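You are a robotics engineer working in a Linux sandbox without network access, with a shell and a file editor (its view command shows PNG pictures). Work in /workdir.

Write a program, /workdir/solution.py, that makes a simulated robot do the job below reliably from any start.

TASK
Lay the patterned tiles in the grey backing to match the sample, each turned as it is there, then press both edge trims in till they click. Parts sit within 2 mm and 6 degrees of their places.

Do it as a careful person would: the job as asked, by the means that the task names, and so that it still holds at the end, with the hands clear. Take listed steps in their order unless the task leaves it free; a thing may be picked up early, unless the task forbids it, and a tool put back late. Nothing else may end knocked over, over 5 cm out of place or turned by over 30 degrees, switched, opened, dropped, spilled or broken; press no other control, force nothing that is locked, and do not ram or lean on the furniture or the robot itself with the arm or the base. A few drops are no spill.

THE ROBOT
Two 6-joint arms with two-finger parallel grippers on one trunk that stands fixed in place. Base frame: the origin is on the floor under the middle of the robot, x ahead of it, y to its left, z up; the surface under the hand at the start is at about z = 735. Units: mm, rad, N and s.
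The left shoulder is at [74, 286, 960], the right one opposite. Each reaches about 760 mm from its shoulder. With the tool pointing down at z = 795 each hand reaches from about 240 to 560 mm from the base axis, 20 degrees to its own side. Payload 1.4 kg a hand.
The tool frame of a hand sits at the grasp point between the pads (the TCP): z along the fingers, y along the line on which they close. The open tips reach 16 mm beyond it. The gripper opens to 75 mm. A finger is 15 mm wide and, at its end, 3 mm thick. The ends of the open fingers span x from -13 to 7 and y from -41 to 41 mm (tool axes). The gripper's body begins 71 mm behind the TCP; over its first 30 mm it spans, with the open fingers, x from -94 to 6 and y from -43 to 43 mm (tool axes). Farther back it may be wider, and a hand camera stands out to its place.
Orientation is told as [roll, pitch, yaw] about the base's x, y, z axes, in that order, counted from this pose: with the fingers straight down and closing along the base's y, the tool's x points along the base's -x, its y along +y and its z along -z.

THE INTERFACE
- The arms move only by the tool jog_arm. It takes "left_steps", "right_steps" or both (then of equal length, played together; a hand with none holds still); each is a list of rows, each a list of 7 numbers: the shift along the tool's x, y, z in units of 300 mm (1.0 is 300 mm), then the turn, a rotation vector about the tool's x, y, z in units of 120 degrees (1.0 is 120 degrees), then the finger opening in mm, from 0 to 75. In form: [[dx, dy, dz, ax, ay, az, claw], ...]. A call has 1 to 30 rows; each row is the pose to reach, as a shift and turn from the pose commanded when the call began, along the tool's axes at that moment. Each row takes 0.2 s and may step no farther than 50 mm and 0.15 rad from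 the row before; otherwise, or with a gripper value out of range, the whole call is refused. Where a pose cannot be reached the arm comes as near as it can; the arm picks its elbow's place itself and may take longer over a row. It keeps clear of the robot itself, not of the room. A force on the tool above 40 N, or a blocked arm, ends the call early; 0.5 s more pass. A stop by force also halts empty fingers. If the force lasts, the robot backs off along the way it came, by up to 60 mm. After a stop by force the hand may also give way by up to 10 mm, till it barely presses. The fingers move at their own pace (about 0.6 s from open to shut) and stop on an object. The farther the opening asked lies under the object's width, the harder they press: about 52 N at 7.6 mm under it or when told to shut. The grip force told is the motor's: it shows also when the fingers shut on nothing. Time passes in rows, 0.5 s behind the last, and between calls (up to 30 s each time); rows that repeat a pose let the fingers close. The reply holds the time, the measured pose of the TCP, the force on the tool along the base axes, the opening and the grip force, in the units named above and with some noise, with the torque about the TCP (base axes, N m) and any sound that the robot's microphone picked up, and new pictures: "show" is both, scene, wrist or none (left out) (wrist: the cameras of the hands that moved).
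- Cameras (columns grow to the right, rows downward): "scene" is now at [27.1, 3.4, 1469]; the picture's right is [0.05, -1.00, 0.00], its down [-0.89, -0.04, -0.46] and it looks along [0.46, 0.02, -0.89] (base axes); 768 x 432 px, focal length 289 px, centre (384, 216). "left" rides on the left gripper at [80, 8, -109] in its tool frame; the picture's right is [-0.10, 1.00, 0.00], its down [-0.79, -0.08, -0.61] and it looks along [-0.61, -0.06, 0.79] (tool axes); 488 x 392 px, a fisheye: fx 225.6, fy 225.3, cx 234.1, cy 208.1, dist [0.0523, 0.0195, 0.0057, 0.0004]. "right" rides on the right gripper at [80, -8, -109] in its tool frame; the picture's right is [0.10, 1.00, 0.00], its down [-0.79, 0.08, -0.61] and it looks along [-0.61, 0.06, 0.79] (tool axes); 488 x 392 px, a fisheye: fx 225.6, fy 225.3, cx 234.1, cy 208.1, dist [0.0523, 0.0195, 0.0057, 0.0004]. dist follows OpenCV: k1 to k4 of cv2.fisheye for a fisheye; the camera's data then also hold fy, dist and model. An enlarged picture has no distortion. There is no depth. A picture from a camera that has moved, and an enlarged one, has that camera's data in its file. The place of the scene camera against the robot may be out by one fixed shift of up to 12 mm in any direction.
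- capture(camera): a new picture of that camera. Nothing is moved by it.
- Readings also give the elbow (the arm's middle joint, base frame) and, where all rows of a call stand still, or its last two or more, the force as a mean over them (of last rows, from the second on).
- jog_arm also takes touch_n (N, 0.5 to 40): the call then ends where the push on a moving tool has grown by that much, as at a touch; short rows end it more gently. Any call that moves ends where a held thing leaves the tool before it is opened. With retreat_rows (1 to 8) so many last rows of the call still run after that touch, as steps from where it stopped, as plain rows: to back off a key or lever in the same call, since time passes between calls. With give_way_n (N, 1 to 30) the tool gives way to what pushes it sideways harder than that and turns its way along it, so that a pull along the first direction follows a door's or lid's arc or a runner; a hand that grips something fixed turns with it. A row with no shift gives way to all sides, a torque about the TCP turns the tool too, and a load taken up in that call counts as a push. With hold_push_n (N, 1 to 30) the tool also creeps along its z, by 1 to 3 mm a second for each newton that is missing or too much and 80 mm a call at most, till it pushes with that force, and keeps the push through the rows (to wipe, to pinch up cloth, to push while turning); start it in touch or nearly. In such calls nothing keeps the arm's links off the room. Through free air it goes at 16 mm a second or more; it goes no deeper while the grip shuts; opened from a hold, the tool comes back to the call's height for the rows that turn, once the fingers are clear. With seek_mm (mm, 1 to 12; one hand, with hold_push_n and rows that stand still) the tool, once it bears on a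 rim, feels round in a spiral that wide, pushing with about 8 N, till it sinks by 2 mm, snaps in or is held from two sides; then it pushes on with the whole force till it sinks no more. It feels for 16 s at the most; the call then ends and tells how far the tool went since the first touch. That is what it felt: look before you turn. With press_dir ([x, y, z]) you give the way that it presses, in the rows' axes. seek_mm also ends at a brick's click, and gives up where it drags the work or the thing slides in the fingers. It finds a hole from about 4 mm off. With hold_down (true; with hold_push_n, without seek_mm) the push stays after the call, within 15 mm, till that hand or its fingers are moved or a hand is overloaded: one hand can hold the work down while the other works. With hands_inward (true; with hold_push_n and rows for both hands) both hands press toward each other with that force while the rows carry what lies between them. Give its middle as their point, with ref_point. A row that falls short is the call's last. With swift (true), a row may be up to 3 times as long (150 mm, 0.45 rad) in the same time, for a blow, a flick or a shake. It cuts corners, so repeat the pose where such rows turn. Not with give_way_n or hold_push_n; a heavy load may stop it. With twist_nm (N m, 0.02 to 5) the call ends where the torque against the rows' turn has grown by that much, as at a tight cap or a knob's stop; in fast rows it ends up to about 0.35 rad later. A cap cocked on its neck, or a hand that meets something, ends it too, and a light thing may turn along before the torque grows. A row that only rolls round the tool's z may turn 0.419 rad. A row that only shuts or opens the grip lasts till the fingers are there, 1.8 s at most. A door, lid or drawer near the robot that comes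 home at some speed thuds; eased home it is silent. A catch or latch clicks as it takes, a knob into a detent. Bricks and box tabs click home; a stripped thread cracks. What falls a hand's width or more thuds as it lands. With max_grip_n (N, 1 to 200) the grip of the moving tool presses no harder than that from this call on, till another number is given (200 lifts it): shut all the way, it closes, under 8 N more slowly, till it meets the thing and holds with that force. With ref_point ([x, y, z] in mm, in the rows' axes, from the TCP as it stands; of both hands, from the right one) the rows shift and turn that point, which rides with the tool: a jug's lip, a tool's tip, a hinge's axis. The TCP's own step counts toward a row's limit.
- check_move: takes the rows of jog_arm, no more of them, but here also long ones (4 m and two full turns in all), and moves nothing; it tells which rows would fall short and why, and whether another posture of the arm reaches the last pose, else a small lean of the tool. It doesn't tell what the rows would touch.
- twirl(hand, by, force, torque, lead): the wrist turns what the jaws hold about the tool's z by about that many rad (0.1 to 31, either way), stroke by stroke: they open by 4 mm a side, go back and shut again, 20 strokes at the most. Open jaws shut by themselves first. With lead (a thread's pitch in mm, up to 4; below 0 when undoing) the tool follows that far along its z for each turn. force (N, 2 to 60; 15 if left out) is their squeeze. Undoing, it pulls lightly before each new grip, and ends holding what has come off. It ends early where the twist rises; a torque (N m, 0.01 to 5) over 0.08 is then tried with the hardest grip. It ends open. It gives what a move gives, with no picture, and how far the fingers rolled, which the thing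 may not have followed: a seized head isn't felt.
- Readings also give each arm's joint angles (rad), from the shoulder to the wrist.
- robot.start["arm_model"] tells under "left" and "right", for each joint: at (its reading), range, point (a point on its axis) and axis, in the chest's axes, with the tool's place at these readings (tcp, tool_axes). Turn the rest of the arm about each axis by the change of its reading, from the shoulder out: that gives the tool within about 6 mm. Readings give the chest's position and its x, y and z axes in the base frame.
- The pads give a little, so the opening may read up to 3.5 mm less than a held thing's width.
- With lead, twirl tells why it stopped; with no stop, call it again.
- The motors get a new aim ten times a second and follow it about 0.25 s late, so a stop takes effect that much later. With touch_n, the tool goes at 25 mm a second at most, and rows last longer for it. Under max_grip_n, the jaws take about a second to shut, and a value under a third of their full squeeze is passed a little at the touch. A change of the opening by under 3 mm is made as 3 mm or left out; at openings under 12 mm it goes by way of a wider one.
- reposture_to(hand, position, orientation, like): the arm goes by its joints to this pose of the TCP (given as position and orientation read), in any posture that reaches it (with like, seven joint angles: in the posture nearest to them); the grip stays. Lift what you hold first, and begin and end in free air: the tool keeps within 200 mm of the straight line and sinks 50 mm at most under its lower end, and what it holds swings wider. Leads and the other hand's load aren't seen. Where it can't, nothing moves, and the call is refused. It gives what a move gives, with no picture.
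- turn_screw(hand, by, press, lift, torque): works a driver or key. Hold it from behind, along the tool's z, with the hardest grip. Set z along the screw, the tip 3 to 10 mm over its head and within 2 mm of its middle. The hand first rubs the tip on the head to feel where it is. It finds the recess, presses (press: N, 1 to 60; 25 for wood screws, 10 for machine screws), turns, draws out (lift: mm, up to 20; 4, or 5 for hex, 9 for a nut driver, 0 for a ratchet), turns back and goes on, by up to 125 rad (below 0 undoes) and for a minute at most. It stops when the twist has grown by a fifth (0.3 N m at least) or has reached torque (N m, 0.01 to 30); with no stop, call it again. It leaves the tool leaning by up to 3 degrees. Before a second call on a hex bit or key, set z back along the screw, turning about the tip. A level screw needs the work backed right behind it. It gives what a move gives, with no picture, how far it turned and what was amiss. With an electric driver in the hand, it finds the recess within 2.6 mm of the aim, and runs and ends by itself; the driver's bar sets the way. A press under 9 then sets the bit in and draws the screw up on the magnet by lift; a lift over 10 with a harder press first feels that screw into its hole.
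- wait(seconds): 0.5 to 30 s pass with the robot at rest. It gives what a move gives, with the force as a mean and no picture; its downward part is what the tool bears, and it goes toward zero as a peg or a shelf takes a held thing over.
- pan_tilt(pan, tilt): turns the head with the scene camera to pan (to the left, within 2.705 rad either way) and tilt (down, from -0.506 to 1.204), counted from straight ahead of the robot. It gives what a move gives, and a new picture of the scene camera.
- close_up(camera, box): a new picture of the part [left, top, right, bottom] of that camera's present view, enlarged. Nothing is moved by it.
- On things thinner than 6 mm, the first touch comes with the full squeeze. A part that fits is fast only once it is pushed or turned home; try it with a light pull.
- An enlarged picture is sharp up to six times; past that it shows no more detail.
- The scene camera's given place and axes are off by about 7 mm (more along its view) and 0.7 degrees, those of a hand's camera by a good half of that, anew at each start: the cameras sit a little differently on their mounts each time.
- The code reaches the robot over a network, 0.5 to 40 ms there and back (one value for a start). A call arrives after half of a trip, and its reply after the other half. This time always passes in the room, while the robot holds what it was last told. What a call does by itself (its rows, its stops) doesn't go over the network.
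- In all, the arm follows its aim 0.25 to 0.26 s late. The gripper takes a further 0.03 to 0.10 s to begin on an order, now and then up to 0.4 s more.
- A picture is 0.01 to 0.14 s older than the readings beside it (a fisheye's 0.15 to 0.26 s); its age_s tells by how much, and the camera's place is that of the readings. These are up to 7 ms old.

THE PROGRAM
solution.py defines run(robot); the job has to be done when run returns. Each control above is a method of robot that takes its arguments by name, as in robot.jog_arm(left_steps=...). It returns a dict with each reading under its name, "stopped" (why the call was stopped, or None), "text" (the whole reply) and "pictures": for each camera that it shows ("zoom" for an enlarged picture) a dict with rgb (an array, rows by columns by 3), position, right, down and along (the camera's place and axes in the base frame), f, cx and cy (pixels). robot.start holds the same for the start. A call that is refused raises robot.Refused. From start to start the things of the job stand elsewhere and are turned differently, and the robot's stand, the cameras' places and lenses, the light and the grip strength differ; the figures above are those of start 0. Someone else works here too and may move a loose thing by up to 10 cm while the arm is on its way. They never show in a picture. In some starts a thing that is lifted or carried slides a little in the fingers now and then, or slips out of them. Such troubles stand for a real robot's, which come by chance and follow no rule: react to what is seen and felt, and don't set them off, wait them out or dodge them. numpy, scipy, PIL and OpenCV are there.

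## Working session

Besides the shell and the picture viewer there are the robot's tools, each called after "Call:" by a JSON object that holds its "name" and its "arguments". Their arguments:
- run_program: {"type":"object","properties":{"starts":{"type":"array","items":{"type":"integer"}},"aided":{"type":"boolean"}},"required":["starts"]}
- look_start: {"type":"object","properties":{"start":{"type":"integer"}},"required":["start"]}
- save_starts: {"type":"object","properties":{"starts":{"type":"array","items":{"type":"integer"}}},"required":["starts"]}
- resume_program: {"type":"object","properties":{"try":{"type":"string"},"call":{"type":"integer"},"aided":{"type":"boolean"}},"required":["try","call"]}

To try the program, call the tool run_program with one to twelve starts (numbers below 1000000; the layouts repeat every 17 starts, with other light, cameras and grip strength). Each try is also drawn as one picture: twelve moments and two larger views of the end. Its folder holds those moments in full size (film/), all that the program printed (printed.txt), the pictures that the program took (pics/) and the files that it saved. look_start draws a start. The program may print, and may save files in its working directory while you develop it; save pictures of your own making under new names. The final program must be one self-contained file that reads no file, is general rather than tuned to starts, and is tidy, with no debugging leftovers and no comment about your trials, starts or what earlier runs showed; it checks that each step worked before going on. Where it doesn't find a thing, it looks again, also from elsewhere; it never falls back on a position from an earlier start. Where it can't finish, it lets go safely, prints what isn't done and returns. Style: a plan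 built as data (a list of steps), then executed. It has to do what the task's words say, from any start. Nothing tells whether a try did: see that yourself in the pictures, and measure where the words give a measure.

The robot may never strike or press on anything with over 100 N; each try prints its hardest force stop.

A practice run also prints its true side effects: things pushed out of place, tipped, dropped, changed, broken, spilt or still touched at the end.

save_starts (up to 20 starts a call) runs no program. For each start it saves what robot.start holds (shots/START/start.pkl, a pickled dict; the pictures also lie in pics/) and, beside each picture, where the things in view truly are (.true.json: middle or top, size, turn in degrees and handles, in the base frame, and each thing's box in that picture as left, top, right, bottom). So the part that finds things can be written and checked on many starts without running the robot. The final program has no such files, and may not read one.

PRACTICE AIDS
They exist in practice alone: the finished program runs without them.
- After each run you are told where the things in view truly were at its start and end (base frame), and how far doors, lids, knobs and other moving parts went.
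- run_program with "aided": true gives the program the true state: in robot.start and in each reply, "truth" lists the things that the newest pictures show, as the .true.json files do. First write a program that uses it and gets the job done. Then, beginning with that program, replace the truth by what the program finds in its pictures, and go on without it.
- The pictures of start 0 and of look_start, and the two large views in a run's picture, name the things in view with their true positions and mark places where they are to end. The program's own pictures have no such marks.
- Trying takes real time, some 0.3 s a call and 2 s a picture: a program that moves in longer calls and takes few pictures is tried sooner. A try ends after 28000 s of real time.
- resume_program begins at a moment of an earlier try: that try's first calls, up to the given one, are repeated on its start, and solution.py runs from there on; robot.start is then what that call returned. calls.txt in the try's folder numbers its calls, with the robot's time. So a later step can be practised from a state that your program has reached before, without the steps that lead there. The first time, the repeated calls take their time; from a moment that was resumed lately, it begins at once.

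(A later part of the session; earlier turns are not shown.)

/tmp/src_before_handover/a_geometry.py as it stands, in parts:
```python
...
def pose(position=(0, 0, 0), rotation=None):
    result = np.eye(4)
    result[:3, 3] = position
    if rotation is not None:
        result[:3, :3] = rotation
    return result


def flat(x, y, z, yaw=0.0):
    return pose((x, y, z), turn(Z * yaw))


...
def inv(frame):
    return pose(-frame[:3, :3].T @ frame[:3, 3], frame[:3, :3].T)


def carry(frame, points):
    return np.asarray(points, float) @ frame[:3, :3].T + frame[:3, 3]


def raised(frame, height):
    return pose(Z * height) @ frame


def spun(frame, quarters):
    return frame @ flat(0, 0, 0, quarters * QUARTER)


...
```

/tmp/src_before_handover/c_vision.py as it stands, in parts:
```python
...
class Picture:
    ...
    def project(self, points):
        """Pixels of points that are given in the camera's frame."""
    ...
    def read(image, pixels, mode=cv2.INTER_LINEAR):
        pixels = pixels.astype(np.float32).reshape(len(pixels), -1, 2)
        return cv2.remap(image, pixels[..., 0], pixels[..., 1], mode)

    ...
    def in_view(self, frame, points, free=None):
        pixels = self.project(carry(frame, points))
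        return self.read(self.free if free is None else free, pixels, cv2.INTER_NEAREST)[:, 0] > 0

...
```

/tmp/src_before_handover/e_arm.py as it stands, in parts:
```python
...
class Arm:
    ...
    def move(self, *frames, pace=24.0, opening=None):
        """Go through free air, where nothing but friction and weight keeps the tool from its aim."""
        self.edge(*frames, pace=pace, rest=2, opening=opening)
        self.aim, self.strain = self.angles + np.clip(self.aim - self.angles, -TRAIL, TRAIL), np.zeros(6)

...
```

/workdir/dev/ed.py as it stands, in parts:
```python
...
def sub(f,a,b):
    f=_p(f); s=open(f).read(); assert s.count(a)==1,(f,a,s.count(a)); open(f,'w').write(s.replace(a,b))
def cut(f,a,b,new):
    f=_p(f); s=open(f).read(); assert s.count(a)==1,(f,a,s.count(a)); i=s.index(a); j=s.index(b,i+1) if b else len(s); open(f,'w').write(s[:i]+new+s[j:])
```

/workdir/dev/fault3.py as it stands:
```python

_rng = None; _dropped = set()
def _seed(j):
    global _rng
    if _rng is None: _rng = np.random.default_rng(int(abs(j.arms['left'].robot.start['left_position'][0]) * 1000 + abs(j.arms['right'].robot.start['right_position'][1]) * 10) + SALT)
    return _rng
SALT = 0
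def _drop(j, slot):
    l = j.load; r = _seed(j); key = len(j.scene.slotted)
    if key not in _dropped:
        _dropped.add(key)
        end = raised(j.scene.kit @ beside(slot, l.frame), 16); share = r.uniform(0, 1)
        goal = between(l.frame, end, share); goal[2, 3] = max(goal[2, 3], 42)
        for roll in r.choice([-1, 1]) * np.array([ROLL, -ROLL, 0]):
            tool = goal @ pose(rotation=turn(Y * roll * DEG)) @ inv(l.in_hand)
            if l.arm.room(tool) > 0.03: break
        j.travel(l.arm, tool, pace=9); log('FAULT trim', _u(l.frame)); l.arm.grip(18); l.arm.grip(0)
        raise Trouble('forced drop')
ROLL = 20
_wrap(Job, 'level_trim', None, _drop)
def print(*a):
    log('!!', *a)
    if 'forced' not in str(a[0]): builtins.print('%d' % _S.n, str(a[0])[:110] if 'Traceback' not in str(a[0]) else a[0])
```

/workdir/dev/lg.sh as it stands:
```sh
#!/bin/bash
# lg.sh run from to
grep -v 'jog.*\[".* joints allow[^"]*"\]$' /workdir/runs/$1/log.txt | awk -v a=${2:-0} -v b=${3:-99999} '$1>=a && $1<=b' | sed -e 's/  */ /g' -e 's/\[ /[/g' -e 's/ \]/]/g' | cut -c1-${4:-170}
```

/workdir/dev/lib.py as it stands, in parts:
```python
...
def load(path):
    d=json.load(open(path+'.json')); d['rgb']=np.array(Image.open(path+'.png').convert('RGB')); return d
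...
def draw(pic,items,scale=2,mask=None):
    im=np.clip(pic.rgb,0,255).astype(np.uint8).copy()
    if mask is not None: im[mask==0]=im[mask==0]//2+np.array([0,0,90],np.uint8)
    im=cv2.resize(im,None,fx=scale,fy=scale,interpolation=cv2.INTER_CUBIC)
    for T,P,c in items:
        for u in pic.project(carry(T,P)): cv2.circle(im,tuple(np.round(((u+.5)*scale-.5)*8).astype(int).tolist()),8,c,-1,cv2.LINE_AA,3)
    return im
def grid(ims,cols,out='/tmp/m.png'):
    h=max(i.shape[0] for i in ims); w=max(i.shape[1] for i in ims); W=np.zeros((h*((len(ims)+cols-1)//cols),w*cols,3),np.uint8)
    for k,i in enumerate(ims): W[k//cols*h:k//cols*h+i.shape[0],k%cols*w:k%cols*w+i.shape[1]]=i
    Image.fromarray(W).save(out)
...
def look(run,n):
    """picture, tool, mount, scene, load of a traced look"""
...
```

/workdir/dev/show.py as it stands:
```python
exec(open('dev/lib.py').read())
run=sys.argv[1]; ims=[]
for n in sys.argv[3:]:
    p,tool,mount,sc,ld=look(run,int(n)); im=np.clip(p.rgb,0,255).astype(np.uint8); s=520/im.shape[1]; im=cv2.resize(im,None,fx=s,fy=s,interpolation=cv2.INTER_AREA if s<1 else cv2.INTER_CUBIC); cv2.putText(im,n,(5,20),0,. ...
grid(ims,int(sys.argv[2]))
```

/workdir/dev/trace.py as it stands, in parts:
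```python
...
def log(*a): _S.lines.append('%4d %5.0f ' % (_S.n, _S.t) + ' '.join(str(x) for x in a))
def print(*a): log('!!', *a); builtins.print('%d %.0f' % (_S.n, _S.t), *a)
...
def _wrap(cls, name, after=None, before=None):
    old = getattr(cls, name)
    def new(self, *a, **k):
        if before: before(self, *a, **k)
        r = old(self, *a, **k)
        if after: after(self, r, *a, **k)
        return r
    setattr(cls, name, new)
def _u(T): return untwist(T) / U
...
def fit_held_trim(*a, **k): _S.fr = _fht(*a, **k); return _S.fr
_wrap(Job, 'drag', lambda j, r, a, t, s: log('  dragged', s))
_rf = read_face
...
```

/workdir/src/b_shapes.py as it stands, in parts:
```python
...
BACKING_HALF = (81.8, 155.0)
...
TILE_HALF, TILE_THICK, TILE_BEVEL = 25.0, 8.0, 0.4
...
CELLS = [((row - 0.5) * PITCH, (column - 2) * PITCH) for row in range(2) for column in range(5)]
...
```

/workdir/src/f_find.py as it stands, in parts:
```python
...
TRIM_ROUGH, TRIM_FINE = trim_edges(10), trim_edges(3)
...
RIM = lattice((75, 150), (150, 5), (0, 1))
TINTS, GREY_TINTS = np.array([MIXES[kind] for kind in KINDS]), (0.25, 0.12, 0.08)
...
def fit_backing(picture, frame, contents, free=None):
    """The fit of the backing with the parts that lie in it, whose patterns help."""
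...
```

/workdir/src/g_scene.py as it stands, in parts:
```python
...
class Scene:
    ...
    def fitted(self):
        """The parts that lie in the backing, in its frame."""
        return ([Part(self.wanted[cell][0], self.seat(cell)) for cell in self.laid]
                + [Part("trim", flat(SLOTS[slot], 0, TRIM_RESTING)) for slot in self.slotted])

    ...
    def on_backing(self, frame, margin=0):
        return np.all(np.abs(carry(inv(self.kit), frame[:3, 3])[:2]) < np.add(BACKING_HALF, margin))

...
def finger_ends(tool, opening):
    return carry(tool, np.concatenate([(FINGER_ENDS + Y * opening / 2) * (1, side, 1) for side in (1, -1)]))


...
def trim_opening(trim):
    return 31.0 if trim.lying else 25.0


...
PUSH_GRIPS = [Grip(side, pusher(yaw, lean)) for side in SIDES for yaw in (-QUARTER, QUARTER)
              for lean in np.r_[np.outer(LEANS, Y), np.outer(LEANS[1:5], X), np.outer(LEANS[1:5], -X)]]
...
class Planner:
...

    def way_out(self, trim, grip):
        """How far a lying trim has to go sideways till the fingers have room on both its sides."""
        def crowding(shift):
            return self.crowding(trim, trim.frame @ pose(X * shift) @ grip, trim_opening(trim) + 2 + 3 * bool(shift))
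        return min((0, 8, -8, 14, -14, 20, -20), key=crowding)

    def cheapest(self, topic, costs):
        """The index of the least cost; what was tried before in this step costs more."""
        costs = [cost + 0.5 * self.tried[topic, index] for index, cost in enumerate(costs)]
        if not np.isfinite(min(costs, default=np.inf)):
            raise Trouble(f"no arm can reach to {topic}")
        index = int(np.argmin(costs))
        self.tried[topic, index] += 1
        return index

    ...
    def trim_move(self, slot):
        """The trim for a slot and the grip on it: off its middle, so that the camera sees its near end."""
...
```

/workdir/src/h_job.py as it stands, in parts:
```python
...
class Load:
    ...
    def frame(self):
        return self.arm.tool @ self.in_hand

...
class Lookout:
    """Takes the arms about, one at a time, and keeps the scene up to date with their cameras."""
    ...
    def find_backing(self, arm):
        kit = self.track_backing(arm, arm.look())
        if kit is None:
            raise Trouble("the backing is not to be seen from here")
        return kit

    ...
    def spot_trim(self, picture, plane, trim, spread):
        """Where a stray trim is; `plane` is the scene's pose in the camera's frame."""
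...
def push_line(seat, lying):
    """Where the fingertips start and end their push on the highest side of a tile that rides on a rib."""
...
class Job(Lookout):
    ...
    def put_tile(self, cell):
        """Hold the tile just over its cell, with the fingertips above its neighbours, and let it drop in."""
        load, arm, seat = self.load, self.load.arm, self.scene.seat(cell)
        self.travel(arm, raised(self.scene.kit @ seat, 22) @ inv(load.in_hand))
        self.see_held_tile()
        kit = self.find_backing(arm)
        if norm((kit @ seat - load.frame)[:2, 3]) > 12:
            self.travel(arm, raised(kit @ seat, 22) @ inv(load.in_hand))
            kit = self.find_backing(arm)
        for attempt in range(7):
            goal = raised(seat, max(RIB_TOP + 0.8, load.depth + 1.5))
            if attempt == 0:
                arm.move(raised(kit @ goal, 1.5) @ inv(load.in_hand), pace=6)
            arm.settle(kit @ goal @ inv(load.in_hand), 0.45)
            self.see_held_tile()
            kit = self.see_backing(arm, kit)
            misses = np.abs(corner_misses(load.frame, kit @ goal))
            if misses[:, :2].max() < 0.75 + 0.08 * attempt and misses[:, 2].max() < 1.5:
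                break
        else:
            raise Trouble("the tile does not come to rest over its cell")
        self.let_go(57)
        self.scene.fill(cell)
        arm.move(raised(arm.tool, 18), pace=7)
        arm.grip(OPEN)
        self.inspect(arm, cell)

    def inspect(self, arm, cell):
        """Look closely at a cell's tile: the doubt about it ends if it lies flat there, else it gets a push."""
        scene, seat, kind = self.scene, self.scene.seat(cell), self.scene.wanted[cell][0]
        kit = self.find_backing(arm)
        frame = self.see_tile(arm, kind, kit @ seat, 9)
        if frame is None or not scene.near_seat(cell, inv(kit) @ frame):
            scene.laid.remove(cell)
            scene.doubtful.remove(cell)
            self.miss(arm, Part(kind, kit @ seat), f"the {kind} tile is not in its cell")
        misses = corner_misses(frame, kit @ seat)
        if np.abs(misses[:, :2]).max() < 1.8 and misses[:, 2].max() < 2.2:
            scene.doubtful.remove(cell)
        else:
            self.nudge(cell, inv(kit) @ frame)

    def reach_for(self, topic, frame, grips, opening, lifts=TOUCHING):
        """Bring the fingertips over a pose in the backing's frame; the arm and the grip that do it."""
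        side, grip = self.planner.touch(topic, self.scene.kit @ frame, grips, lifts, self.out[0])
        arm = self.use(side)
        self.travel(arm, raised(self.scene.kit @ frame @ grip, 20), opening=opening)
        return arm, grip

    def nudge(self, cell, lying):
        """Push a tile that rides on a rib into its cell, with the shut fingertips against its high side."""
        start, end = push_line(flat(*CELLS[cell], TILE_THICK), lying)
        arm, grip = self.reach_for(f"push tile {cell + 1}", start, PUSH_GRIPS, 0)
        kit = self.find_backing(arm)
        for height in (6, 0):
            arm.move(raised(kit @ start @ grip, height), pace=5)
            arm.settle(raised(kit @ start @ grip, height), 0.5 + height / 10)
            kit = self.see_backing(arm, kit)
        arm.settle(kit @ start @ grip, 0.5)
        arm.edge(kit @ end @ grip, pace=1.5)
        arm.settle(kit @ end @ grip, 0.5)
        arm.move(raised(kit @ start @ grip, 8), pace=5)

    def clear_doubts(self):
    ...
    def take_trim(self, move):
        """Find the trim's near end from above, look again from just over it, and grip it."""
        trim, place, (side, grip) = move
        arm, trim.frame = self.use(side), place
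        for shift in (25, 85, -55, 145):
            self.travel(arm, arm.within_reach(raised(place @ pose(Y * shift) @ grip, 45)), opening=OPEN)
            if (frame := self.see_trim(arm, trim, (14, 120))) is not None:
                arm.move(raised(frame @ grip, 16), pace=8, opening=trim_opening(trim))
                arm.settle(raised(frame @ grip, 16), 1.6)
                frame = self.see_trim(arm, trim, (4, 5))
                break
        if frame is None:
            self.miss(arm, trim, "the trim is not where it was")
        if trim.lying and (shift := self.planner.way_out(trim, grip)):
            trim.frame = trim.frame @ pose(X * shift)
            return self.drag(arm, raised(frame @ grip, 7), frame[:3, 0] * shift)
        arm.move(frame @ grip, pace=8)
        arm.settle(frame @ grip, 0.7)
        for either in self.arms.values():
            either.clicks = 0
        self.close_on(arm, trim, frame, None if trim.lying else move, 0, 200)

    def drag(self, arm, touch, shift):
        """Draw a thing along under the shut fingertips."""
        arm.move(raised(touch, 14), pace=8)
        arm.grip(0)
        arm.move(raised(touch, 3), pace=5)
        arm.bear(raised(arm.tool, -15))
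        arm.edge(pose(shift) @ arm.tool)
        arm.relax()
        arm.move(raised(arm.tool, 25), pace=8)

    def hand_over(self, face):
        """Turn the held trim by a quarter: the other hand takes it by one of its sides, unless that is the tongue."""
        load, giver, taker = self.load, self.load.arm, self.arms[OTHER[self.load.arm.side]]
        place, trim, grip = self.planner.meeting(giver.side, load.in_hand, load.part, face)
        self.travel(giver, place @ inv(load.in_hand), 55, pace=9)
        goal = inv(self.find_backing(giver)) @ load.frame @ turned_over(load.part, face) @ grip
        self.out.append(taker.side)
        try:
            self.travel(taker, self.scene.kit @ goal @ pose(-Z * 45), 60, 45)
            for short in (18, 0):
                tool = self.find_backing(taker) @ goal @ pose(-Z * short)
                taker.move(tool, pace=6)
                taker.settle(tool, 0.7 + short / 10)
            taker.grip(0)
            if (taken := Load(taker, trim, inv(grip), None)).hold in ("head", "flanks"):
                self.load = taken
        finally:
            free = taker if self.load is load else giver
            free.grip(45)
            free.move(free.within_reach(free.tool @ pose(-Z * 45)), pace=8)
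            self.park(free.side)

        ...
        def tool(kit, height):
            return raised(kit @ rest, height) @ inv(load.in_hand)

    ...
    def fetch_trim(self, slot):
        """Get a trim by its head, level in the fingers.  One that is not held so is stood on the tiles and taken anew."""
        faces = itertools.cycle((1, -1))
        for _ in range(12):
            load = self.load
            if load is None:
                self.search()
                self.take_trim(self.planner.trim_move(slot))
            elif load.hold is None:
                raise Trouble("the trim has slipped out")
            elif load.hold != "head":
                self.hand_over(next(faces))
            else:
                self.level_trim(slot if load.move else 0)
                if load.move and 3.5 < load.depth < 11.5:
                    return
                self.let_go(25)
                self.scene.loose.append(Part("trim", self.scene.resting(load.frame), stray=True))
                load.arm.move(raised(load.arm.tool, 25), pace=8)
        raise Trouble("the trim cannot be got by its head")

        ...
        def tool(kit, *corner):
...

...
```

```bash
cd /workdir; dev/lg.sh 023_start59 560 803 130 | grep -v " trim 0\|tongue\|spot" | awk '!/ kit / || (h>0) {print} /hand over/{h=1} /handed/{h=0}' | head -90
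```

```text
 563 1360 dragged [14. -0.1 -0.]
 563 1360 take trim stray lying [109. 2. -7.] right head 180 lean [-0.1 -19.6] off 59
 576 1387 dragged [14. -0. -0.]
 576 1387 take trim stray lying [109. 1. -7.] right head 180 lean [-0. -9.9] off 58
 588 1403 dragged [14. -0.1 -0.]
 588 1403 !! press the far trim into its slot: the trim cannot be got by its head
 588 1403 recover
 591 1407 take trim stray lying [109. -0. -7.] left head -0 lean [0.1 28.6] off 39
 602 1431 TRUTH aluminium edge trim [468. 22. 753.] -90.0 67
 603 1432 TRUTH aluminium edge trim [465. 22. 752.] -90.0 90
 604 1434 dragged [14. -0.1 0.]
 604 1434 take trim stray lying [108. 5. -7.] left head -0 lean [-0. -0.] off 44
 616 1450 dragged [8. -0.1 0.]
 616 1450 take trim stray lying [108. -1. -7.] left head -1 lean [0.1 9.9] off 38
 631 1469 dragged [8. -0.1 0.1]
 631 1469 take trim stray lying [108. -2. -7.] right head 179 lean [-0.1 -9.9] off 38
 644 1496 dragged [8. -0.1 0.]
 644 1496 take trim stray lying [109. -2. -7.] right head 179 lean [-0.4 -28.6] off 39
 654 1509 TRUTH aluminium edge trim [472. 25. 753.] -90.0 83
 656 1512 dragged [8. -0.1 0.]
 656 1512 take trim stray lying [110. -3. -7.] left head -1 lean [0.3 19.6] off 59
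 664 1532 close
 666 1535 held gap 20.0 F [-0.8 0.1 -2.5]
 666 1535 hand over 1 flanks
 666 1535 meeting [0. 0. 65. -11.8 -43.9 -28.4] [0. 66. -3.1 -20. 0.]
 670 1545 kit 0.99 n331 [2.2 -1.4 0.4 -0.3 0.3 0.1] 
 672 1551 kit 0.97 n414 [-4.2 -0.7 -0.9 -0.3 1. 0.2] 
 674 1553 kit 0.98 n376 [-4. -0.1 -0.4 -0.2 1. 0.2] 
 677 1557 grip right 0 4.9 F [-0.6 0.6 -1.1]
 678 1559 grip right 45 44.7 F [1. 0.1 -0.6]
 680 1566 handed left flanks 20.0
 680 1566 hand over -1 flanks
 680 1566 meeting [0. 0. 65. -11.8 43.9 28.4] [0. 70.9 -5.5 0. 0.]
 683 1575 kit 0.97 n331 [-2.7 1.5 0.2 0.2 1.1 -0.] 
 685 1581 kit 0.99 n383 [1.4 1. 2.8 0.3 0. -0.2] 
 687 1584 kit 0.99 n365 [2.9 -0.7 2. 0.2 0.1 -0.4] 
 689 1587 grip right 0 9.9 F [0.6 -0.5 0.4]
 690 1588 grip left 45 44.9 F [-1.6 -0.4 -0.2]
 692 1596 handed right head 9.9
 693 1600 FAULT trim [-33.1 -0.7 44. 35.1 1.4 -174.8]
 695 1603 !! press the far trim into its slot: forced drop
 695 1603 recover
 701 1611 scan right [-28. 5. 138.] missing {} loose 1
 701 1611 take trim stray [-39. 3. 29.] right head -178 lean [-0. -0.] off 44
 710 1621 close
 711 1622 !! press the far trim into its slot: the trim is not standing
 711 1622 recover
 714 1626 take trim stray lying [-38. 3. 19.] right head -178 lean [-0. -0.] off 44
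 722 1635 close
 724 1638 held gap 20.0 F [0.3 0.6 -1.6]
 724 1638 hand over 1 flanks
 724 1638 meeting [-50. 0. 65. 45.4 -12.2 143.9] [0. 91.5 -5.5 0. 0.]
 727 1644 kit 1.00 n304 [-1.8 -2. 0.5 0. 0.9 -0.3] 
 729 1650 kit 0.97 n362 [1.2 0.4 1.4 -0. 0.4 0.3] 
 731 1653 kit 0.97 n357 [2.8 1.7 0.9 -0. 0.4 0.5] 
 736 1659 grip left 0 9.9 F [0.5 0.3 0.8]
 737 1660 grip right 45 44.9 F [-0.6 -0.2 0.4]
 739 1668 handed left head 9.9
 748 1683 levelled [0. 91.5 -4.9 0.2 0.] depth 4.9
 749 1684 TRUTH aluminium edge trim [331. 22. 783.] -90.0 0
 749 1684 let go
 750 1686 take trim stray [-34. 2. 29.] right head -180 lean [0.1 -9.9] off 38
 760 1705 close
 762 1709 held gap 9.9 F [0.1 0.2 -0.4]
 772 1720 levelled [-0. 37.2 -3.1 -10.3 -0.2] depth 4.4
 792 1742 jog right F [0.5 1.1 7.6] gap 9.9 []
 793 1743 jog right F [-0.9 0.6 11.7] gap 9.9 []
 794 1744 jog right F [-0.2 -0.6 14.4] gap 9.9 []
 795 1746 jog right F [-4.8 -2.6 16.8] gap 9.9 []
 795 1746 TRUTH aluminium edge trim [430. 25. 769.] -90.0 0
 796 1747 jog right F [-5.9 -3.7 22.2] gap 9.9 ['heard: snap']
 797 1749 pushed; clicks 1
 798 1751 let go
 799 1753 STEP make the far trim click
 799 1753 STEP check the finished panel
 802 1759 miss [-0.4 0.3 -0. 0. 0. 0.1] xy 0.41
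 802 1759 miss [0. 0. 0.1 -0. 0. -0.1] xy 0.08
 802 1759 miss [0.5 -0.4 0.1 -0. -0. -0.1] xy 0.55
 802 1759 miss [-0.3 0.2 0.1 -0.1 0. 0.2] xy 0.38
 802 1759 miss [-0.4 -0.3 0. 0. 0. 0.3] xy 0.56
 802 1759 miss [0.6 0.4 0.1 0.1 -0. -0.1] xy 0.61
 802 1759 miss [-0.2 0. 0.1 -0. 0. 0.3] xy 0.34
 802 1759 miss [-0.1 0.2 0. -0. 0. 0.6] xy 0.50
 802 1759 miss [-0.2 0.1 0.1 0.1 -0.1 0.4] xy 0.34
 802 1759 miss [0.2 0.4 0.1 0. -0.1 0.2] xy 0.45
 802 1759 STEP take the hands away
 803 1765 !! The tiles are laid and both trims have clicked home.
```

```bash
cd /workdir; python3 - <<'EOF'
import pickle
J=pickle.load(open('runs/023_start59/trace.pkl','rb'))[2]
for j in J:
    if 113<=j[0]<=121 or 154<=j[0]<=160 or 28<=j[0]<=32 or 597<=j[0]<=604: print(j[0],j[1][0],j[2],j[3],j[4].round(1),j[5])
EOF
python3 dev/show.py 023_start59 2 114 127
```

```text
28 l 2 [462.0, 67.7, 783.3] [-0.9 -0.2  3.1] 24.6
29 l 2 [462.3, 68.4, 783.1] [-1.8  1.5  3.8] 24.6
30 l 2 [461.9, 67.5, 783.1] [-1.2  0.8  4.7] 24.6
31 l 2 [462.0, 68.1, 783.0] [ 0.6 -0.2  7.3] 24.6
32 l 2 [461.8, 67.7, 783.0] [0.4 0.  7.2] 24.6
113 l 2 [461.3, 86.7, 782.7] [-2.1  1.5  1. ] 31.3
115 l 4 [460.9, 83.7, 786.7] [ 2.2 -0.3 -0.6] 31.3
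116 l 3 [460.1, 83.4, 787.0] [ 0.2  0.9 -0.2] 0.0
117 l 5 [461.8, 83.8, 781.3] [-0.3 -0.8 -0.4] 0.0
118 l 4 [460.7, 83.3, 775.7] [ 3.4 -1.   4.5] 0.0
119 l 6 [473.3, 84.9, 771.3] [-1.3  1.   0.5] 0.0
120 l 2 [472.9, 84.4, 771.6] [ 0.9 -0.1 -0.3] 0.0
121 l 7 [471.0, 85.9, 793.5] [ 0.7  0.4 -0.7] 0.0
154 r 3 [458.6, -35.2, 785.9] [ 0.3  0.1 -0.3] 31.0
155 r 3 [459.8, -34.4, 787.5] [-0.8 -0.1 -1. ] 0.0
156 r 5 [462.5, -33.1, 780.9] [-0.2  0.4  1.3] 0.0
157 r 4 [462.4, -33.5, 775.2] [-0.6 -0.5  3.3] 0.0
158 r 7 [476.8, -33.6, 766.8] [ 1.   0.9 -0.6] 0.0
159 r 2 [476.7, -33.4, 766.3] [ 1.4  0.8 -0.4] 0.0
160 r 7 [475.6, -34.5, 788.1] [-0.7  0.9 -0.9] 0.0
598 l 3 [458.8, 72.6, 787.5] [ 1.3 -0.8 -1.1] 31.3
599 l 3 [458.1, 72.3, 788.9] [ 0.6 -0.1  0.6] 0.0
600 l 5 [458.3, 72.7, 780.1] [-0.4 -0.3  0.5] 0.0
601 l 4 [459.8, 71.1, 775.6] [-1.7  0.8  3.3] 0.0
602 l 6 [475.7, 68.2, 775.3] [-1.8  1.2  1.1] 0.0
603 l 3 [476.9, 66.4, 775.2] [-3.8  0.8  0.5] 0.0
604 l 7 [477.0, 67.4, 799.3] [ 0.4 -0.1 -0.9] 0.0
```

View /tmp/m.png

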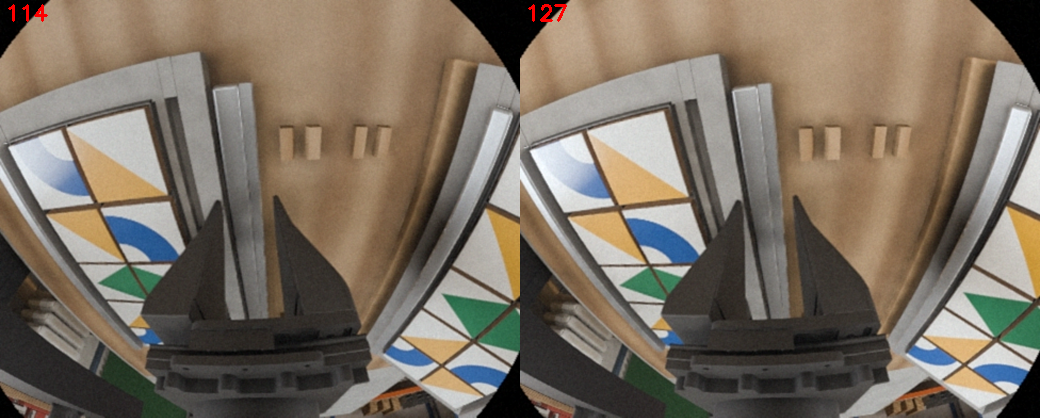

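```bash
cd /workdir; cat > /tmp/e10.py <<'EOF'
exec(open('dev/ed.py').read())
f='f_find.py'; g='g_scene.py'; h='h_job.py'
cut(g,'''    def way_out(self''','''    def cheapest(self''','''    def hemmed_in(self, move):
        """Whether a trim is so close beside the backing that a finger would come down on the rim."""
        ends = finger_ends(move.place @ move.grip.frame, trim_opening(move.trim) + 4)
        return any(end[2] < 0 and self.scene.on_backing(pose(end)) for end in ends)

''')
cut(h,'''        if trim.lying and (shift :=''','''        arm.move(frame @ grip, pace=8)''','')
cut(h,'''    def drag(self''','''    def hand_over(self''','''    def make_room(self, trim):
        """Push one corner of the backing a little away from a trim that has fallen close beside it."""
        x, y, _ = np.copysign(1, carry(inv(self.scene.kit), trim.frame[:3, 3]))
        start = spun(flat(x * (BACKING_HALF[0] + 5), y * (6 - BACKING_HALF[1]), -5), 1 + x)
        self.find_backing(self.shove("push the backing", start, start @ pose(X * 24)))

''')
sub(h,'''            self.nudge(cell, inv(kit) @ frame)''','''            self.shove(f"push tile {cell + 1}", *push_line(flat(*CELLS[cell], TILE_THICK), inv(kit) @ frame))''')
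cut(h,'''    def nudge(self''','''        kit = self.find_backing(arm)
        for height in (6, 0):''','''    def shove(self, topic, start, end):
        """Push with the shut fingertips between two poses in the backing's frame; the arm that did it."""
        arm, grip = self.reach_for(topic, start, PUSH_GRIPS, 0)
''')
sub(h,'''        arm.move(raised(kit @ start @ grip, 8), pace=5)
''','''        arm.move(raised(kit @ start @ grip, 10), pace=5)
        return arm
''')
sub(h,'''                self.take_trim(self.planner.trim_move(slot))
''','''                move = self.planner.trim_move(slot)
                if self.planner.hemmed_in(move):
                    self.make_room(move.trim)
                else:
                    self.take_trim(move)
''')
t='dev/trace.py'
sub(t,'''_wrap(Job, 'drag', lambda j, r, a, t, s: log('  dragged', s))''','''_wrap(Job, 'make_room', lambda j, r, t: log('  made room', _u(j.scene.kit)))''')
sub(t,"'nudge'","'shove'")
EOF
python3 /tmp/e10.py && dev/build.sh dev/trace.py dev/fault3.py /tmp/resume.py
```

```text
2160 solution.py
```

Call:
{"name": "resume_program", "arguments": {"try": "019_start59", "call": 359, "aided": true}}

```text
start 59: the program ran to its end; ended at 1462 s after 756 calls; force stops 0; side effects: none; picture: runs/024_start59/film.png
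truly, at the start (base frame, mm): yellow patterned tile middle [385.0, -200.0, 759.0], turned 87.0 degrees; blue patterned tile middle [295.0, 250.0, 759.0], turned -93.0 degrees; green patterned tile middle [340.0, 340.0, 759.0], turned 177.0 degrees; blue patterned tile middle [340.0, -290.0, 759.0], turned -177.0 degrees; yellow patterned tile middle [385.0, 250.0, 759.0], turned -90.0 degrees; blue patterned tile middle [295.0, -200.0, 759.0], turned 3.0 degrees; yellow patterned tile middle [430.0, -290.0, 759.0], turned -93.0 degrees; green patterned tile middle [475.0, -200.0, 759.0], turned -180.0 degrees; yellow patterned tile middle [475.0, 250.0, 759.0], turned 93.0 degrees; blue patterned tile middle [430.0, 340.0, 759.0], turned 90.0 degrees; aluminium edge trim middle [495.0, 25.0, 757.0], turned -90.0 degrees; aluminium edge trim middle [540.0, 25.0, 757.0], turned -90.0 degrees; grey tile backing middle [365.0, 25.0, 758.0], turned -90.0 degrees; tiling kit board middle [465.0, 25.0, 745.0], turned -90.0 degrees; orange work t-shirt middle [360.0, -604.0, 776.0], its own corners (two of the hem, then the upper outer ends) [[224.0, -560.0, 737.0], [360.0, -586.0, 736.0], [274.0, -681.0, 738.0], [290.0, -525.0, 736.0]], the middle of its top edge [499.0, -613.0, 744.0], 13% lying open; finished border sample middle [660.0, 25.0, 830.0], turned -90.0 degrees
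truly, at the end (base frame, mm): yellow patterned tile middle [323.0, -25.0, 769.0], turned 86.0 degrees; blue patterned tile middle [383.0, 78.0, 769.0], turned -94.0 degrees; green patterned tile middle [380.0, 25.0, 769.0], turned -93.0 degrees; blue patterned tile middle [377.0, -29.0, 769.0], turned -4.0 degrees; yellow patterned tile middle [330.0, 82.0, 769.0], turned 176.0 degrees; blue patterned tile middle [319.0, -79.0, 769.0], turned 176.0 degrees; yellow patterned tile middle [373.0, -83.0, 769.0], turned -94.0 degrees; green patterned tile middle [327.0, 29.0, 769.0], turned 86.0 degrees; yellow patterned tile middle [388.0, 133.0, 769.0], turned -4.0 degrees; blue patterned tile middle [334.0, 136.0, 769.0], turned 86.0 degrees; aluminium edge trim middle [289.0, 31.0, 769.0], turned -94.0 degrees; aluminium edge trim middle [331.0, 28.0, 778.0], turned -96.0 degrees; orange work t-shirt middle [360.0, -604.0, 776.0], its own corners (two of the hem, then the upper outer ends) [[224.0, -560.0, 737.0], [360.0, -586.0, 736.0], [274.0, -681.0, 738.0], [290.0, -525.0, 736.0]], the middle of its top edge [499.0, -613.0, 744.0], 13% lying open
41 press the near trim into its slot: something holds the right hand back
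59 press the near trim into its slot: something holds the right hand back
82 press the near trim into its slot: something holds the right hand back
102 press the near trim into its slot: something holds the right hand back
122 press the near trim into its slot: something holds the right hand back
142 press the near trim into its slot: something holds the right hand back
158 press the near trim into its slot: something holds the right hand back
163 press the near trim into its slot: the backing is not to be seen from here
178 press the near trim into its slot: something holds the right hand back
192 press the near trim into its slot: the trim is not standing
367 press the far trim into its slot: the trim did not go into its slot
403 press the far trim into its slot: the trim did not go into its slot
450 press the far trim into its slot: the trim did not go into its slot
488 press the far trim into its slot: the trim did not go into its slot
537 press the far trim into its slot: the trim did not go into its slot
580 press the far trim into its slot: the trim did not go into its slot
615 press the far trim into its slot: the trim did not go into its slot
650 press the far trim into its slot: the trim did not go into its slot
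725 press the far trim into its slot: the trim is not where it was
742 press the far trim into its slot: the trim is not standing
751 press the far trim into its slot: the trim is not where it was
756 Not done: press the far trim into its slot; make the far trim click; check the finished panel
```

```bash
cd /workdir; dev/lg.sh 024_start59 20 62 130 | grep -v " trim 0\|TRUTH [ybg][elr][lue][le]"; echo ...; dev/lg.sh 024_start59 150 195 130 | grep -v " trim 0\|TRUTH [ybg][elr][lue][le]\|jog"
```

```text
 22 475 kit 0.98 n691 [0.8 1.9 -0.4 -0.1 0.3 0.1] 
 22 475 spot [100.3 0.4 44. -0.2] [93.3 0.5 3. -0.1]
 22 475 scan left [71. 19. 140.] missing {} loose 2
 24 487 reach push the backing right [86.8 -149. -5. 180.] lean 0
 25 487 kit 1.00 n219 [-1.4 -2.1 -3.6 -0.5 0.5 0.2] 
 27 489 kit 1.00 n163 [1.6 0.9 2.8 0.3 -0.5 -0.1] 
 34 495 kit 1.00 n166 [0.8 -0.3 0.5 0. 0. -0.2] 
 41 506 TRUTH grey tile backing [362. 25. 758.] -91.0 0
 41 506 !! press the near trim into its slot: something holds the right hand back
 41 506 recover
 46 522 reach push the backing right [86.8 -149. -5. 180.] lean 0
 47 522 kit 0.91 n254 [-2.6 2.2 -2.3 -0.4 0.1 -1.1] 
 49 524 kit 0.88 n218 [-0.6 0.2 -0.5 -0.2 -0.1 0.2] 
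 55 529 kit 0.87 n205 [1.4 -1.1 -0. -0. -0.1 -0.3] 
 59 538 !! press the near trim into its slot: something holds the right hand back
 59 538 recover
...
 150 672 kit 1.00 n281 [-1.2 1.2 -0.1 0. -0. 0.2] 
 154 675 kit 1.00 n269 [0.4 -1.2 -0.1 -0.1 -0.1 0.1] 
 158 684 TRUTH grey tile backing [355. 26. 758.] -93.0 0
 158 684 !! press the near trim into its slot: something holds the right hand back
 158 684 recover
 162 692 reach push the backing right [86.8 -149. -5. 180.] lean 10
 163 692 kit 0.30 n64 [5.4 1.5 -0.5 1.4 -0. -3.2] NO
 163 692 !! press the near trim into its slot: the backing is not to be seen from here
 163 692 recover
 167 699 reach push the backing right [86.8 -149. -5. 180.] lean 10
 168 699 kit 0.40 n107 [5.7 9.8 -1.6 -6.1 -2.2 -1.7] NO
 171 703 kit 0.95 n262 [-0.2 0.2 0.3 0. 0. 0.1] 
 176 707 kit 0.94 n251 [-0.4 0.7 0.1 0.1 0. -0.] 
 178 714 !! press the near trim into its slot: something holds the right hand back
 178 714 recover
 181 719 take trim stray [93. 0. 3.] right head 180 lean [-2. 0.] off 44
 184 730 kit 0.99 n484 [-3.7 0.2 0.4 0.1 -0.1 -0.4] 
 184 730 spot [93.3 0.5 3. 179.9] [98.3 1.9 3. -179.6]
 186 732 kit 0.96 n416 [-4. 0.6 0.8 0.1 -0.1 -0.4] 
 186 732 spot [98.3 1.9 3. -179.6] [98.8 3. 3. -179.6]
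 191 737 close
 192 738 !! press the near trim into its slot: the trim is not standing
 192 738 recover
 195 744 take trim stray lying [99. 3. -7.] right head -180 lean [0.1 -9.9] off 58
```

```bash
cd /workdir; dev/lg.sh 024_start59 240 405 130 | grep -v " trim 0\|TRUTH [ybg][elr][lue][le]\| kit " | head -90;  dev/lg.sh 024_start59 240 760 130 | grep "held trim\|levelled"
```

```text
 241 824 close
 243 827 held gap 9.9 F [0.2 -0.1 -1.7]
 252 836 levelled [-0. 43.4 -5.8 0. -0.1] depth 5.8
 259 845 tongue -1 [-1.3 132.6 5.2] held 11.2 far [-0.8 22.7] F [-0.5 -0.8 0.5] L [-0.3 -0.7 -2.4]
 261 846 tongue -1 [-0.6 132.1 1.9] held 7.9 far [-0. 19.4] F [-0.6 -0.3 -0.2] L [0.5 -0.8 -2.3]
 263 847 tongue -1 [-2.6 130.8 -1.6] held 5.1 far [-2.3 18.2] F [-0.2 -0.6 0.1] L [-0.5 -2.8 -3.9]
 265 848 tongue -1 [-1.7 133.1 -6.] held 0.6 far [-1.6 13.3] F [0.3 1.1 0.9] L [0.9 -3.2 -3.9]
 267 850 tongue -1 [-2.1 135.3 -7.3] held -2.5 far [-2.9 6.8] F [0.6 0.9 -0.9] L [1.3 -3.3 1.2]
 269 852 tongue -1 [-2.4 135.5 -6.5] held -4.4 far [-1.9 -0.2] F [0.8 1.8 -0.8] L [2.1 -3.2 0.7]
 270 854 TRUTH aluminium edge trim [289. 31. 770.] -94.0 0
 271 854 tongue -1 [-3.1 135.3 -7.2] held -6.5 far [-2.3 -5.2] F [0.7 0.6 2.3] L [2.1 -3.7 -1.2]
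 273 856 jog right F [-0.9 -1.3 7.3] gap 9.9 []
 274 858 jog right F [-2.1 -1.5 14.1] gap 9.9 []
 275 859 jog right F [-2.3 -2. 16.8] gap 9.9 []
 276 860 jog right F [-3.9 -4.3 20.9] gap 9.9 ['heard: snap']
 277 862 pushed; clicks 1
 278 863 let go
 279 865 STEP make the near trim click
 279 865 STEP press the far trim into its slot
 279 865 take trim [172. 1. 3.] left head -0 lean [-1.9 10.] off 58
 292 889 close
 294 893 held gap 9.9 F [5.2 -2.7 -0.6]
 295 897 FAULT trim [35.3 -0.6 45.8 0.6 19.3 -3.]
 297 900 !! press the far trim into its slot: forced drop
 297 900 recover
 303 907 spot [35.8 -0.3 49.1 -2.9] [51.3 -1.1 21. 0.5]
 303 907 scan left [36. -3. 139.] missing {} loose 1
 303 907 take trim stray [51. -1. 21.] left head 1 lean [-0. -0.] off 44
 305 910 spot [51.3 -1.1 21. 0.5] [55.8 -1.1 18. 1.]
 309 915 spot [55.8 -1.1 18. 1.] [57.8 -1. 18. 2.]
 315 921 close
 316 922 TRUTH aluminium edge trim [423. 22. 777.] -90.0 177
 317 925 held gap 9.9 F [0.4 0.4 -1.4]
 328 936 levelled [0. 42.1 -8.9 -0.1 0.3] depth 8.9
 335 945 tongue -1 [-1.4 131.6 4.4] held 10.6 far [-2.9 22.8] F [0. 0.7 -0.3] L [-0.2 -1.5 0.4]
 337 947 tongue -1 [-1.7 132.7 -0.5] held 5.5 far [-0.1 17.3] F [1.6 -1.2 0.3] L [1.3 -1.2 3.6]
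 339 948 tongue -1 [-1.7 132.6 -0.5] held 5.5 far [-0.6 17.3] F [-0.7 0.4 2.2] L [1.8 -0.6 -3.1]
 341 949 tongue -1 [-1.7 132.5 -1.1] held 4.6 far [-2.5 15.8] F [-3.8 1.5 1.3] L [2.5 -0.8 -4.2]
 343 950 tongue -1 [-1.4 132.2 -2.9] held 3.2 far [-3.3 15.1] F [-0.6 -0.3 1.9] L [3.2 -0.4 -7.]
 345 953 tongue -1 [-3.4 133.2 -6.9] held -0.2 far [-5.4 13.] F [1.1 -1. 3.] L [2.9 2. -2.5]
 347 955 tongue -1 [-6.5 133.7 -5.1] held -0.4 far [-5.6 9.] F [0. 0.1 2.] L [-0. 5.6 -4.6]
 349 956 tongue -1 [-6.6 133.7 -5.2] held -0.4 far [-5.6 9.1] F [0.3 -0.4 4.7] L [-3. 9.5 -6.5]
 351 957 tongue -1 [-6.6 133.9 -5.] held -0.3 far [-5.8 8.9] F [-1.8 -0.6 2.4] L [-4.3 12.9 -6.7]
 353 959 tongue -1 [-6.9 134.7 -2.8] held -0.8 far [-5. 3.1] F [2.1 -2.7 4.4] L [-6.6 12.5 -6.5]
 355 963 tongue -1 [-2.7 141.2 -2.2] held -0.2 far [-2.3 3.8] F [-1.4 -0.5 1.8] L [-5. 5.7 -5.8]
 357 965 tongue -1 [-1.6 140.7 -3.3] held 0.2 far [-2.2 7.] F [-1.1 1.2 0.5] L [-4.4 -0.7 -4.1]
 359 969 tongue -1 [0.2 140.1 -3.5] held -0.5 far [-2.8 5.4] F [0.7 1.7 2.4] L [-3.7 -1.6 -6.3]
 361 970 tongue -1 [0.1 139.9 -1.] held -0.8 far [-2.4 -0.4] F [1.2 0.5 4.8] L [-2.5 -3.3 -11.7]
 363 975 tongue -1 [0.5 139.4 -3.5] held -0.6 far [-1.4 5.2] F [-1.4 1.6 2.5] L [0.1 -8.7 -9.5]
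 365 979 tongue -1 [-0.3 138.5 -3.1] held -1.0 far [-2. 3.3] F [0.1 0.9 4.6] L [3.2 -11.6 -8.6]
 367 980 tongue -1 [-0.5 138.5 -2.4] held -0.9 far [-1.9 1.9] F [0.4 2.5 6.3] L [4.9 -13.3 -11.7]
 367 980 !! press the far trim into its slot: the trim did not go into its slot
 367 980 recover
 380 995 levelled [0.1 43.8 -9.6 -0.4 0.5] depth 9.7
 387 1003 tongue 1 [-0.9 131.8 5.] held 11.6 far [-1.1 24.5] F [-1.8 2.9 -0.4] L [-1.5 -0.5 -2.7]
 389 1004 tongue 1 [-1.7 131.8 1.] held 7.4 far [-3.7 19.9] F [-1.8 -0.1 -0.6] L [-0.5 0.4 -1.9]
 391 1005 tongue 1 [-1.8 131.9 -0.] held 6.4 far [-2.6 18.9] F [-0.2 -0.3 1.1] L [-1.8 0.9 -4.9]
 393 1006 tongue 1 [-1.4 131.7 -1.1] held 5.5 far [-0.8 18.4] F [-1. 0.6 1.8] L [-3.4 2.1 -7.3]
 395 1008 tongue 1 [-1.2 131.6 -2.1] held 4.4 far [-0.9 17.2] F [-1.1 -1.1 2.1] L [-5.1 2.5 -9.7]
 397 1009 tongue 1 [-0.7 131.3 -3.9] held 2.4 far [-1.8 14.8] F [0.2 -2.5 2.] L [-7.1 3.4 -10.1]
 399 1012 tongue 1 [-1.2 131.6 -5.1] held 0.3 far [-4.3 10.8] F [-0.9 0.2 3.2] L [-6.6 8. -10.2]
 401 1013 tongue 1 [-1.3 131.9 -4.8] held 0.2 far [-3.9 10.] F [-2. -0.9 2.8] L [-7.4 12.3 -11.4]
 403 1015 tongue 1 [-1.5 132.4 -4.7] held 0.1 far [-3.3 9.5] F [-0.4 -0.1 4.3] L [-8.6 16.8 -12.3]
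 403 1015 !! press the far trim into its slot: the trim did not go into its slot
 403 1015 recover
 252 836 levelled [-0. 43.4 -5.8 0. -0.1] depth 5.8
 255 840 held trim 0.86 [-0. 43. -5.8 0. -0.1]
 328 936 levelled [0. 42.1 -8.9 -0.1 0.3] depth 8.9
 331 940 held trim 0.96 [0. 43.8 -8.9 -0.1 0.3]
 380 995 levelled [0.1 43.8 -9.6 -0.4 0.5] depth 9.7
 383 999 held trim 0.96 [0.1 43.9 -9.6 -0.4 0.5]
 416 1030 levelled [0.1 43.9 -9.8 -0.4 0.5] depth 9.9
 419 1034 held trim 0.96 [0.1 43.9 -9.8 -0.4 0.5]
 461 1084 levelled [0.1 43.8 -10.3 -0.9 0.6] depth 10.5
 464 1088 held trim 0.96 [0.1 43.9 -10.3 -0.9 0.6]
 500 1121 levelled [0.1 43.9 -10.5 -1.2 0.6] depth 10.8
 503 1125 held trim 1.00 [0.1 43.9 -10.5 -1.2 0.6]
 548 1167 levelled [0.1 43.9 -10.7 -1.4 0.8] depth 10.9
 551 1172 held trim 1.00 [0.1 43.9 -10.7 -1.4 0.8]
 591 1208 levelled [0.1 43.8 -10.9 -1.9 0.9] depth 11.3
 594 1212 held trim 1.00 [0.1 43.9 -10.9 -1.9 0.9]
 628 1245 levelled [0.1 43.8 -11.1 -2.2 0.9] depth 11.4
 631 1249 held trim 0.96 [0.1 43.9 -11.1 -2.2 0.9]
 663 1280 levelled [0.2 43.8 -11.2 -2.8 1.1] depth 11.7
 715 1385 levelled [0. 43.3 -5.2 0.1 0.2] depth 5.3
```

```bash
cd /workdir; dev/lg.sh 024_start59 662 760 130 | grep -v " trim 0\|TRUTH [ybg][elr][lue][le]" | head -90; python3 - <<'EOF'
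import pickle
J=pickle.load(open('runs/024_start59/trace.pkl','rb'))[2]
for j in J:
    if 35<=j[0]<=42 or 55<=j[0]<=60: print(j[0],j[1][0],j[2],j[3],j[4].round(1),j[5])
EOF
```

```text
 662 1279 kit 0.93 n288 [-0.2 0.4 -0.9 0.2 0.1 -0.1] 
 663 1280 levelled [0.2 43.8 -11.2 -2.8 1.1] depth 11.7
 664 1282 let go
 665 1283 take trim stray [25. -2. 29.] right head 176 lean [-0. -0.] off 44
 669 1296 kit 1.00 n489 [-1.9 0.1 -0. 0. 0.1 -0.2] 
 669 1296 spot [25. -1.7 29. 176.3] [25.5 -1.8 29. 177.3]
 671 1299 kit 0.94 n305 [-1.7 0.5 0.2 -0.1 0.1 -0.2] 
 671 1299 spot [25.5 -1.8 29. 177.3] [27. -1.8 29. 176.3]
 673 1301 close
 675 1305 held gap 4.9 F [-0.9 -0.3 -0.8]
 675 1305 hand over 1 tongue
 675 1305 meeting [-8.2 1.6 65. 44.4 -13.3 140.8] [0. 92.2 -7. 0. 0.]
 677 1309 kit 0.98 n353 [-3.1 -1.1 0.7 0. 0.7 -0.4] 
 679 1315 kit 0.95 n283 [1. 0.3 -0.7 0.3 0.3 0.2] 
 681 1318 kit 0.97 n279 [1.6 1.1 -0.3 0.1 0.2 0.4] 
 686 1324 grip left 0 20.0 F [0. -0.8 0.5]
 687 1325 grip right 45 44.9 F [-1. -0.3 -0.8]
 689 1333 handed left flanks 20.0
 689 1333 hand over -1 flanks
 689 1333 meeting [-8.2 1.6 65. -8.1 34.4 25.8] [0. 43.3 -5.5 0. 0.]
 693 1346 kit 0.93 n258 [-4. 1.2 0.7 -0. 1. -0.1] 
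 695 1352 kit 0.97 n416 [-0.6 1.2 1.6 0.3 0.4 -0.5] 
 697 1355 kit 0.93 n385 [1.2 -0.3 1. 0.4 0.5 -0.7] 
 702 1361 grip right 0 9.9 F [-0.5 0.2 -0.7]
 703 1362 grip left 45 44.9 F [-1.9 0.6 -0.3]
 705 1370 handed right head 9.9
 708 1378 kit 0.96 n390 [-0.4 -0.7 0.1 -0. 0.6 -0.4] 
 714 1384 kit 0.94 n353 [-1. 1.4 -0.5 0.1 -0.2 0.3] 
 715 1385 levelled [0. 43.3 -5.2 0.1 0.2] depth 5.3
 716 1386 let go
 717 1388 take trim stray [-43. 3. 29.] left head -4 lean [0.7 9.9] off 38
 721 1401 kit 0.98 n441 [-1.6 -1. -0.7 0. 0.4 -0.4] 
 721 1401 spot [-42.6 3.1 29. -3.9] [-41.5 4.1 29. -2.9]
 725 1405 kit 0.94 n376 [-0.5 0. -0.3 -0.1 0.3 -0.2] 
 725 1405 spot [-41.5 4.1 29. -2.9] None
 725 1405 !! press the far trim into its slot: the trim is not where it was
 725 1405 recover
 731 1412 kit 0.88 n504 [-1.3 -0.5 0.8 0.1 0.5 -0.5] 
 731 1412 spot [-41.5 4.1 29. -2.9] [-41.5 4.1 29. -2.9]
 731 1412 scan left [-42. 3. 137.] missing {} loose 1
 731 1412 take trim stray [-42. 4. 29.] right head 177 lean [-0.5 -9.9] off 38
 734 1423 kit 0.97 n440 [-1.6 1.5 -0.5 0.1 0.6 -0.] 
 734 1423 spot [-41.5 4.1 29. 177.1] [-46.5 -9.3 29. 163.6]
 737 1427 kit 0.90 n328 [-2. 1.2 -0.3 0.1 0.5 -0.1] 
 737 1427 spot [-46.5 -9.3 29. 163.6] [-43.6 -10.2 29. 176.1]
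 738 1429 TRUTH aluminium edge trim [331. 28. 778.] -96.0 90
 741 1432 close
 742 1433 !! press the far trim into its slot: the trim is not standing
 742 1433 recover
 745 1437 take trim stray lying [-44. -10. 19.] left head -4 lean [-0. -0.] off 64
 749 1449 kit 0.91 n345 [-1.8 -0.1 -0.4 0.2 0.6 -0.4] 
 749 1449 spot [-43.6 -10.2 19. -3.9] [-31.7 -6.4 19. -4.9]
 751 1452 kit 0.94 n331 [-1.5 -0.6 -0.2 0. 0.2 -0.4] 
 751 1452 spot [-31.7 -6.4 19. -4.9] None
 751 1452 !! press the far trim into its slot: the trim is not where it was
 751 1452 STEP get clear
 754 1456 STEP put back what is held
 754 1456 STEP take the hands away
 756 1462 !! Not done: press the far trim into its slot; make the far trim click; check the finished panel
35 r 2 [457.2, -124.3, 776.7] [-0.8 -0.3  0.7] 0.0
36 r 2 [457.2, -122.9, 777.0] [-1.6 -1.2 -0.5] 0.0
37 r 2 [457.6, -123.7, 777.1] [ 0.  -1.7  0.3] 0.0
38 r 2 [457.3, -123.2, 776.9] [-0.4  0.6  0. ] 0.0
39 r 2 [455.4, -124.5, 775.4] [-0.1  0.1  0.4] 0.0
40 r 21 [448.0, -124.7, 774.7] [ 5.1 -1.1 -2. ] 0.0
41 r 6 [441.7, -123.8, 778.1] [ 3.9 -1.5 -2. ] 0.0
42 r 5 [444.2, -124.3, 777.3] [ 0.7 -0.2 -0.3] 0.0
56 r 2 [448.1, -123.4, 774.6] [ 0.7  1.  -0.5] 0.0
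57 r 2 [448.4, -124.6, 774.3] [ 0.3  0.4 -0.2] 0.0
58 r 22 [440.2, -124.0, 775.7] [ 3.8 -0.4 -1.6] 0.0
59 r 6 [438.8, -124.1, 776.3] [ 4.9  0.4 -2.1] 0.0
60 r 5 [441.6, -124.7, 776.0] [-0.2 -0.5 -0.6] 0.0
```

```bash
cd /workdir; cat > /tmp/t9.py <<'EOF'
exec(open('dev/lib.py').read())
run=sys.argv[1]; ims=[]
def dbg(picture,kit,marks,guess,spread):
    m,rim=(points[picture.in_view(kit,points)] for points in (marks,RIM))
    shade,white=(picture.read(picture.rgb,picture.project(carry(kit,points)))[:,0] for points in (m,rim))
    shade/=np.median(white,axis=0)+1; level=shade.mean(axis=1)
    grey=(level>np.where(m[:,2]<0,0.4,0.8))&np.all(shade@TINTS.T<np.outer(level,GREY_TINTS),axis=1)
    r=_f(picture,kit,marks,guess,spread)
    it=[(kit,m[grey][::1],(255,0,0)),(kit,m[~grey][::3],(0,200,0))]+([] if r is None else [(kit@r,TRIM_FINE.points,(0,0,255))])
    ims.append(draw(picture,it,2)[:600,150:830]); return r
_f=fit_fallen_trim; fit_fallen_trim=dbg
for n in sys.argv[2:]:
    n,sp=n.split(':'); p,tool,mount,sc,ld=look(run,int(n)); eye=tool@mount
    fit=fit_backing(p,inv(eye)@sc.kit,sc.fitted()); plane=fit.frame@inv(sc.kit)
    j=Lookout.__new__(Lookout); j.scene=sc; t=[x for x in sc.loose if x.stray][0]
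    j.spot_trim(p,plane,t,(14,120) if sp=='w' else (4,5))
grid(ims,3)
EOF
python3 /tmp/t9.py 024_start59 721:w 725:n 734:w 737:n 749:w 751:n
```

```text
(no output)
```

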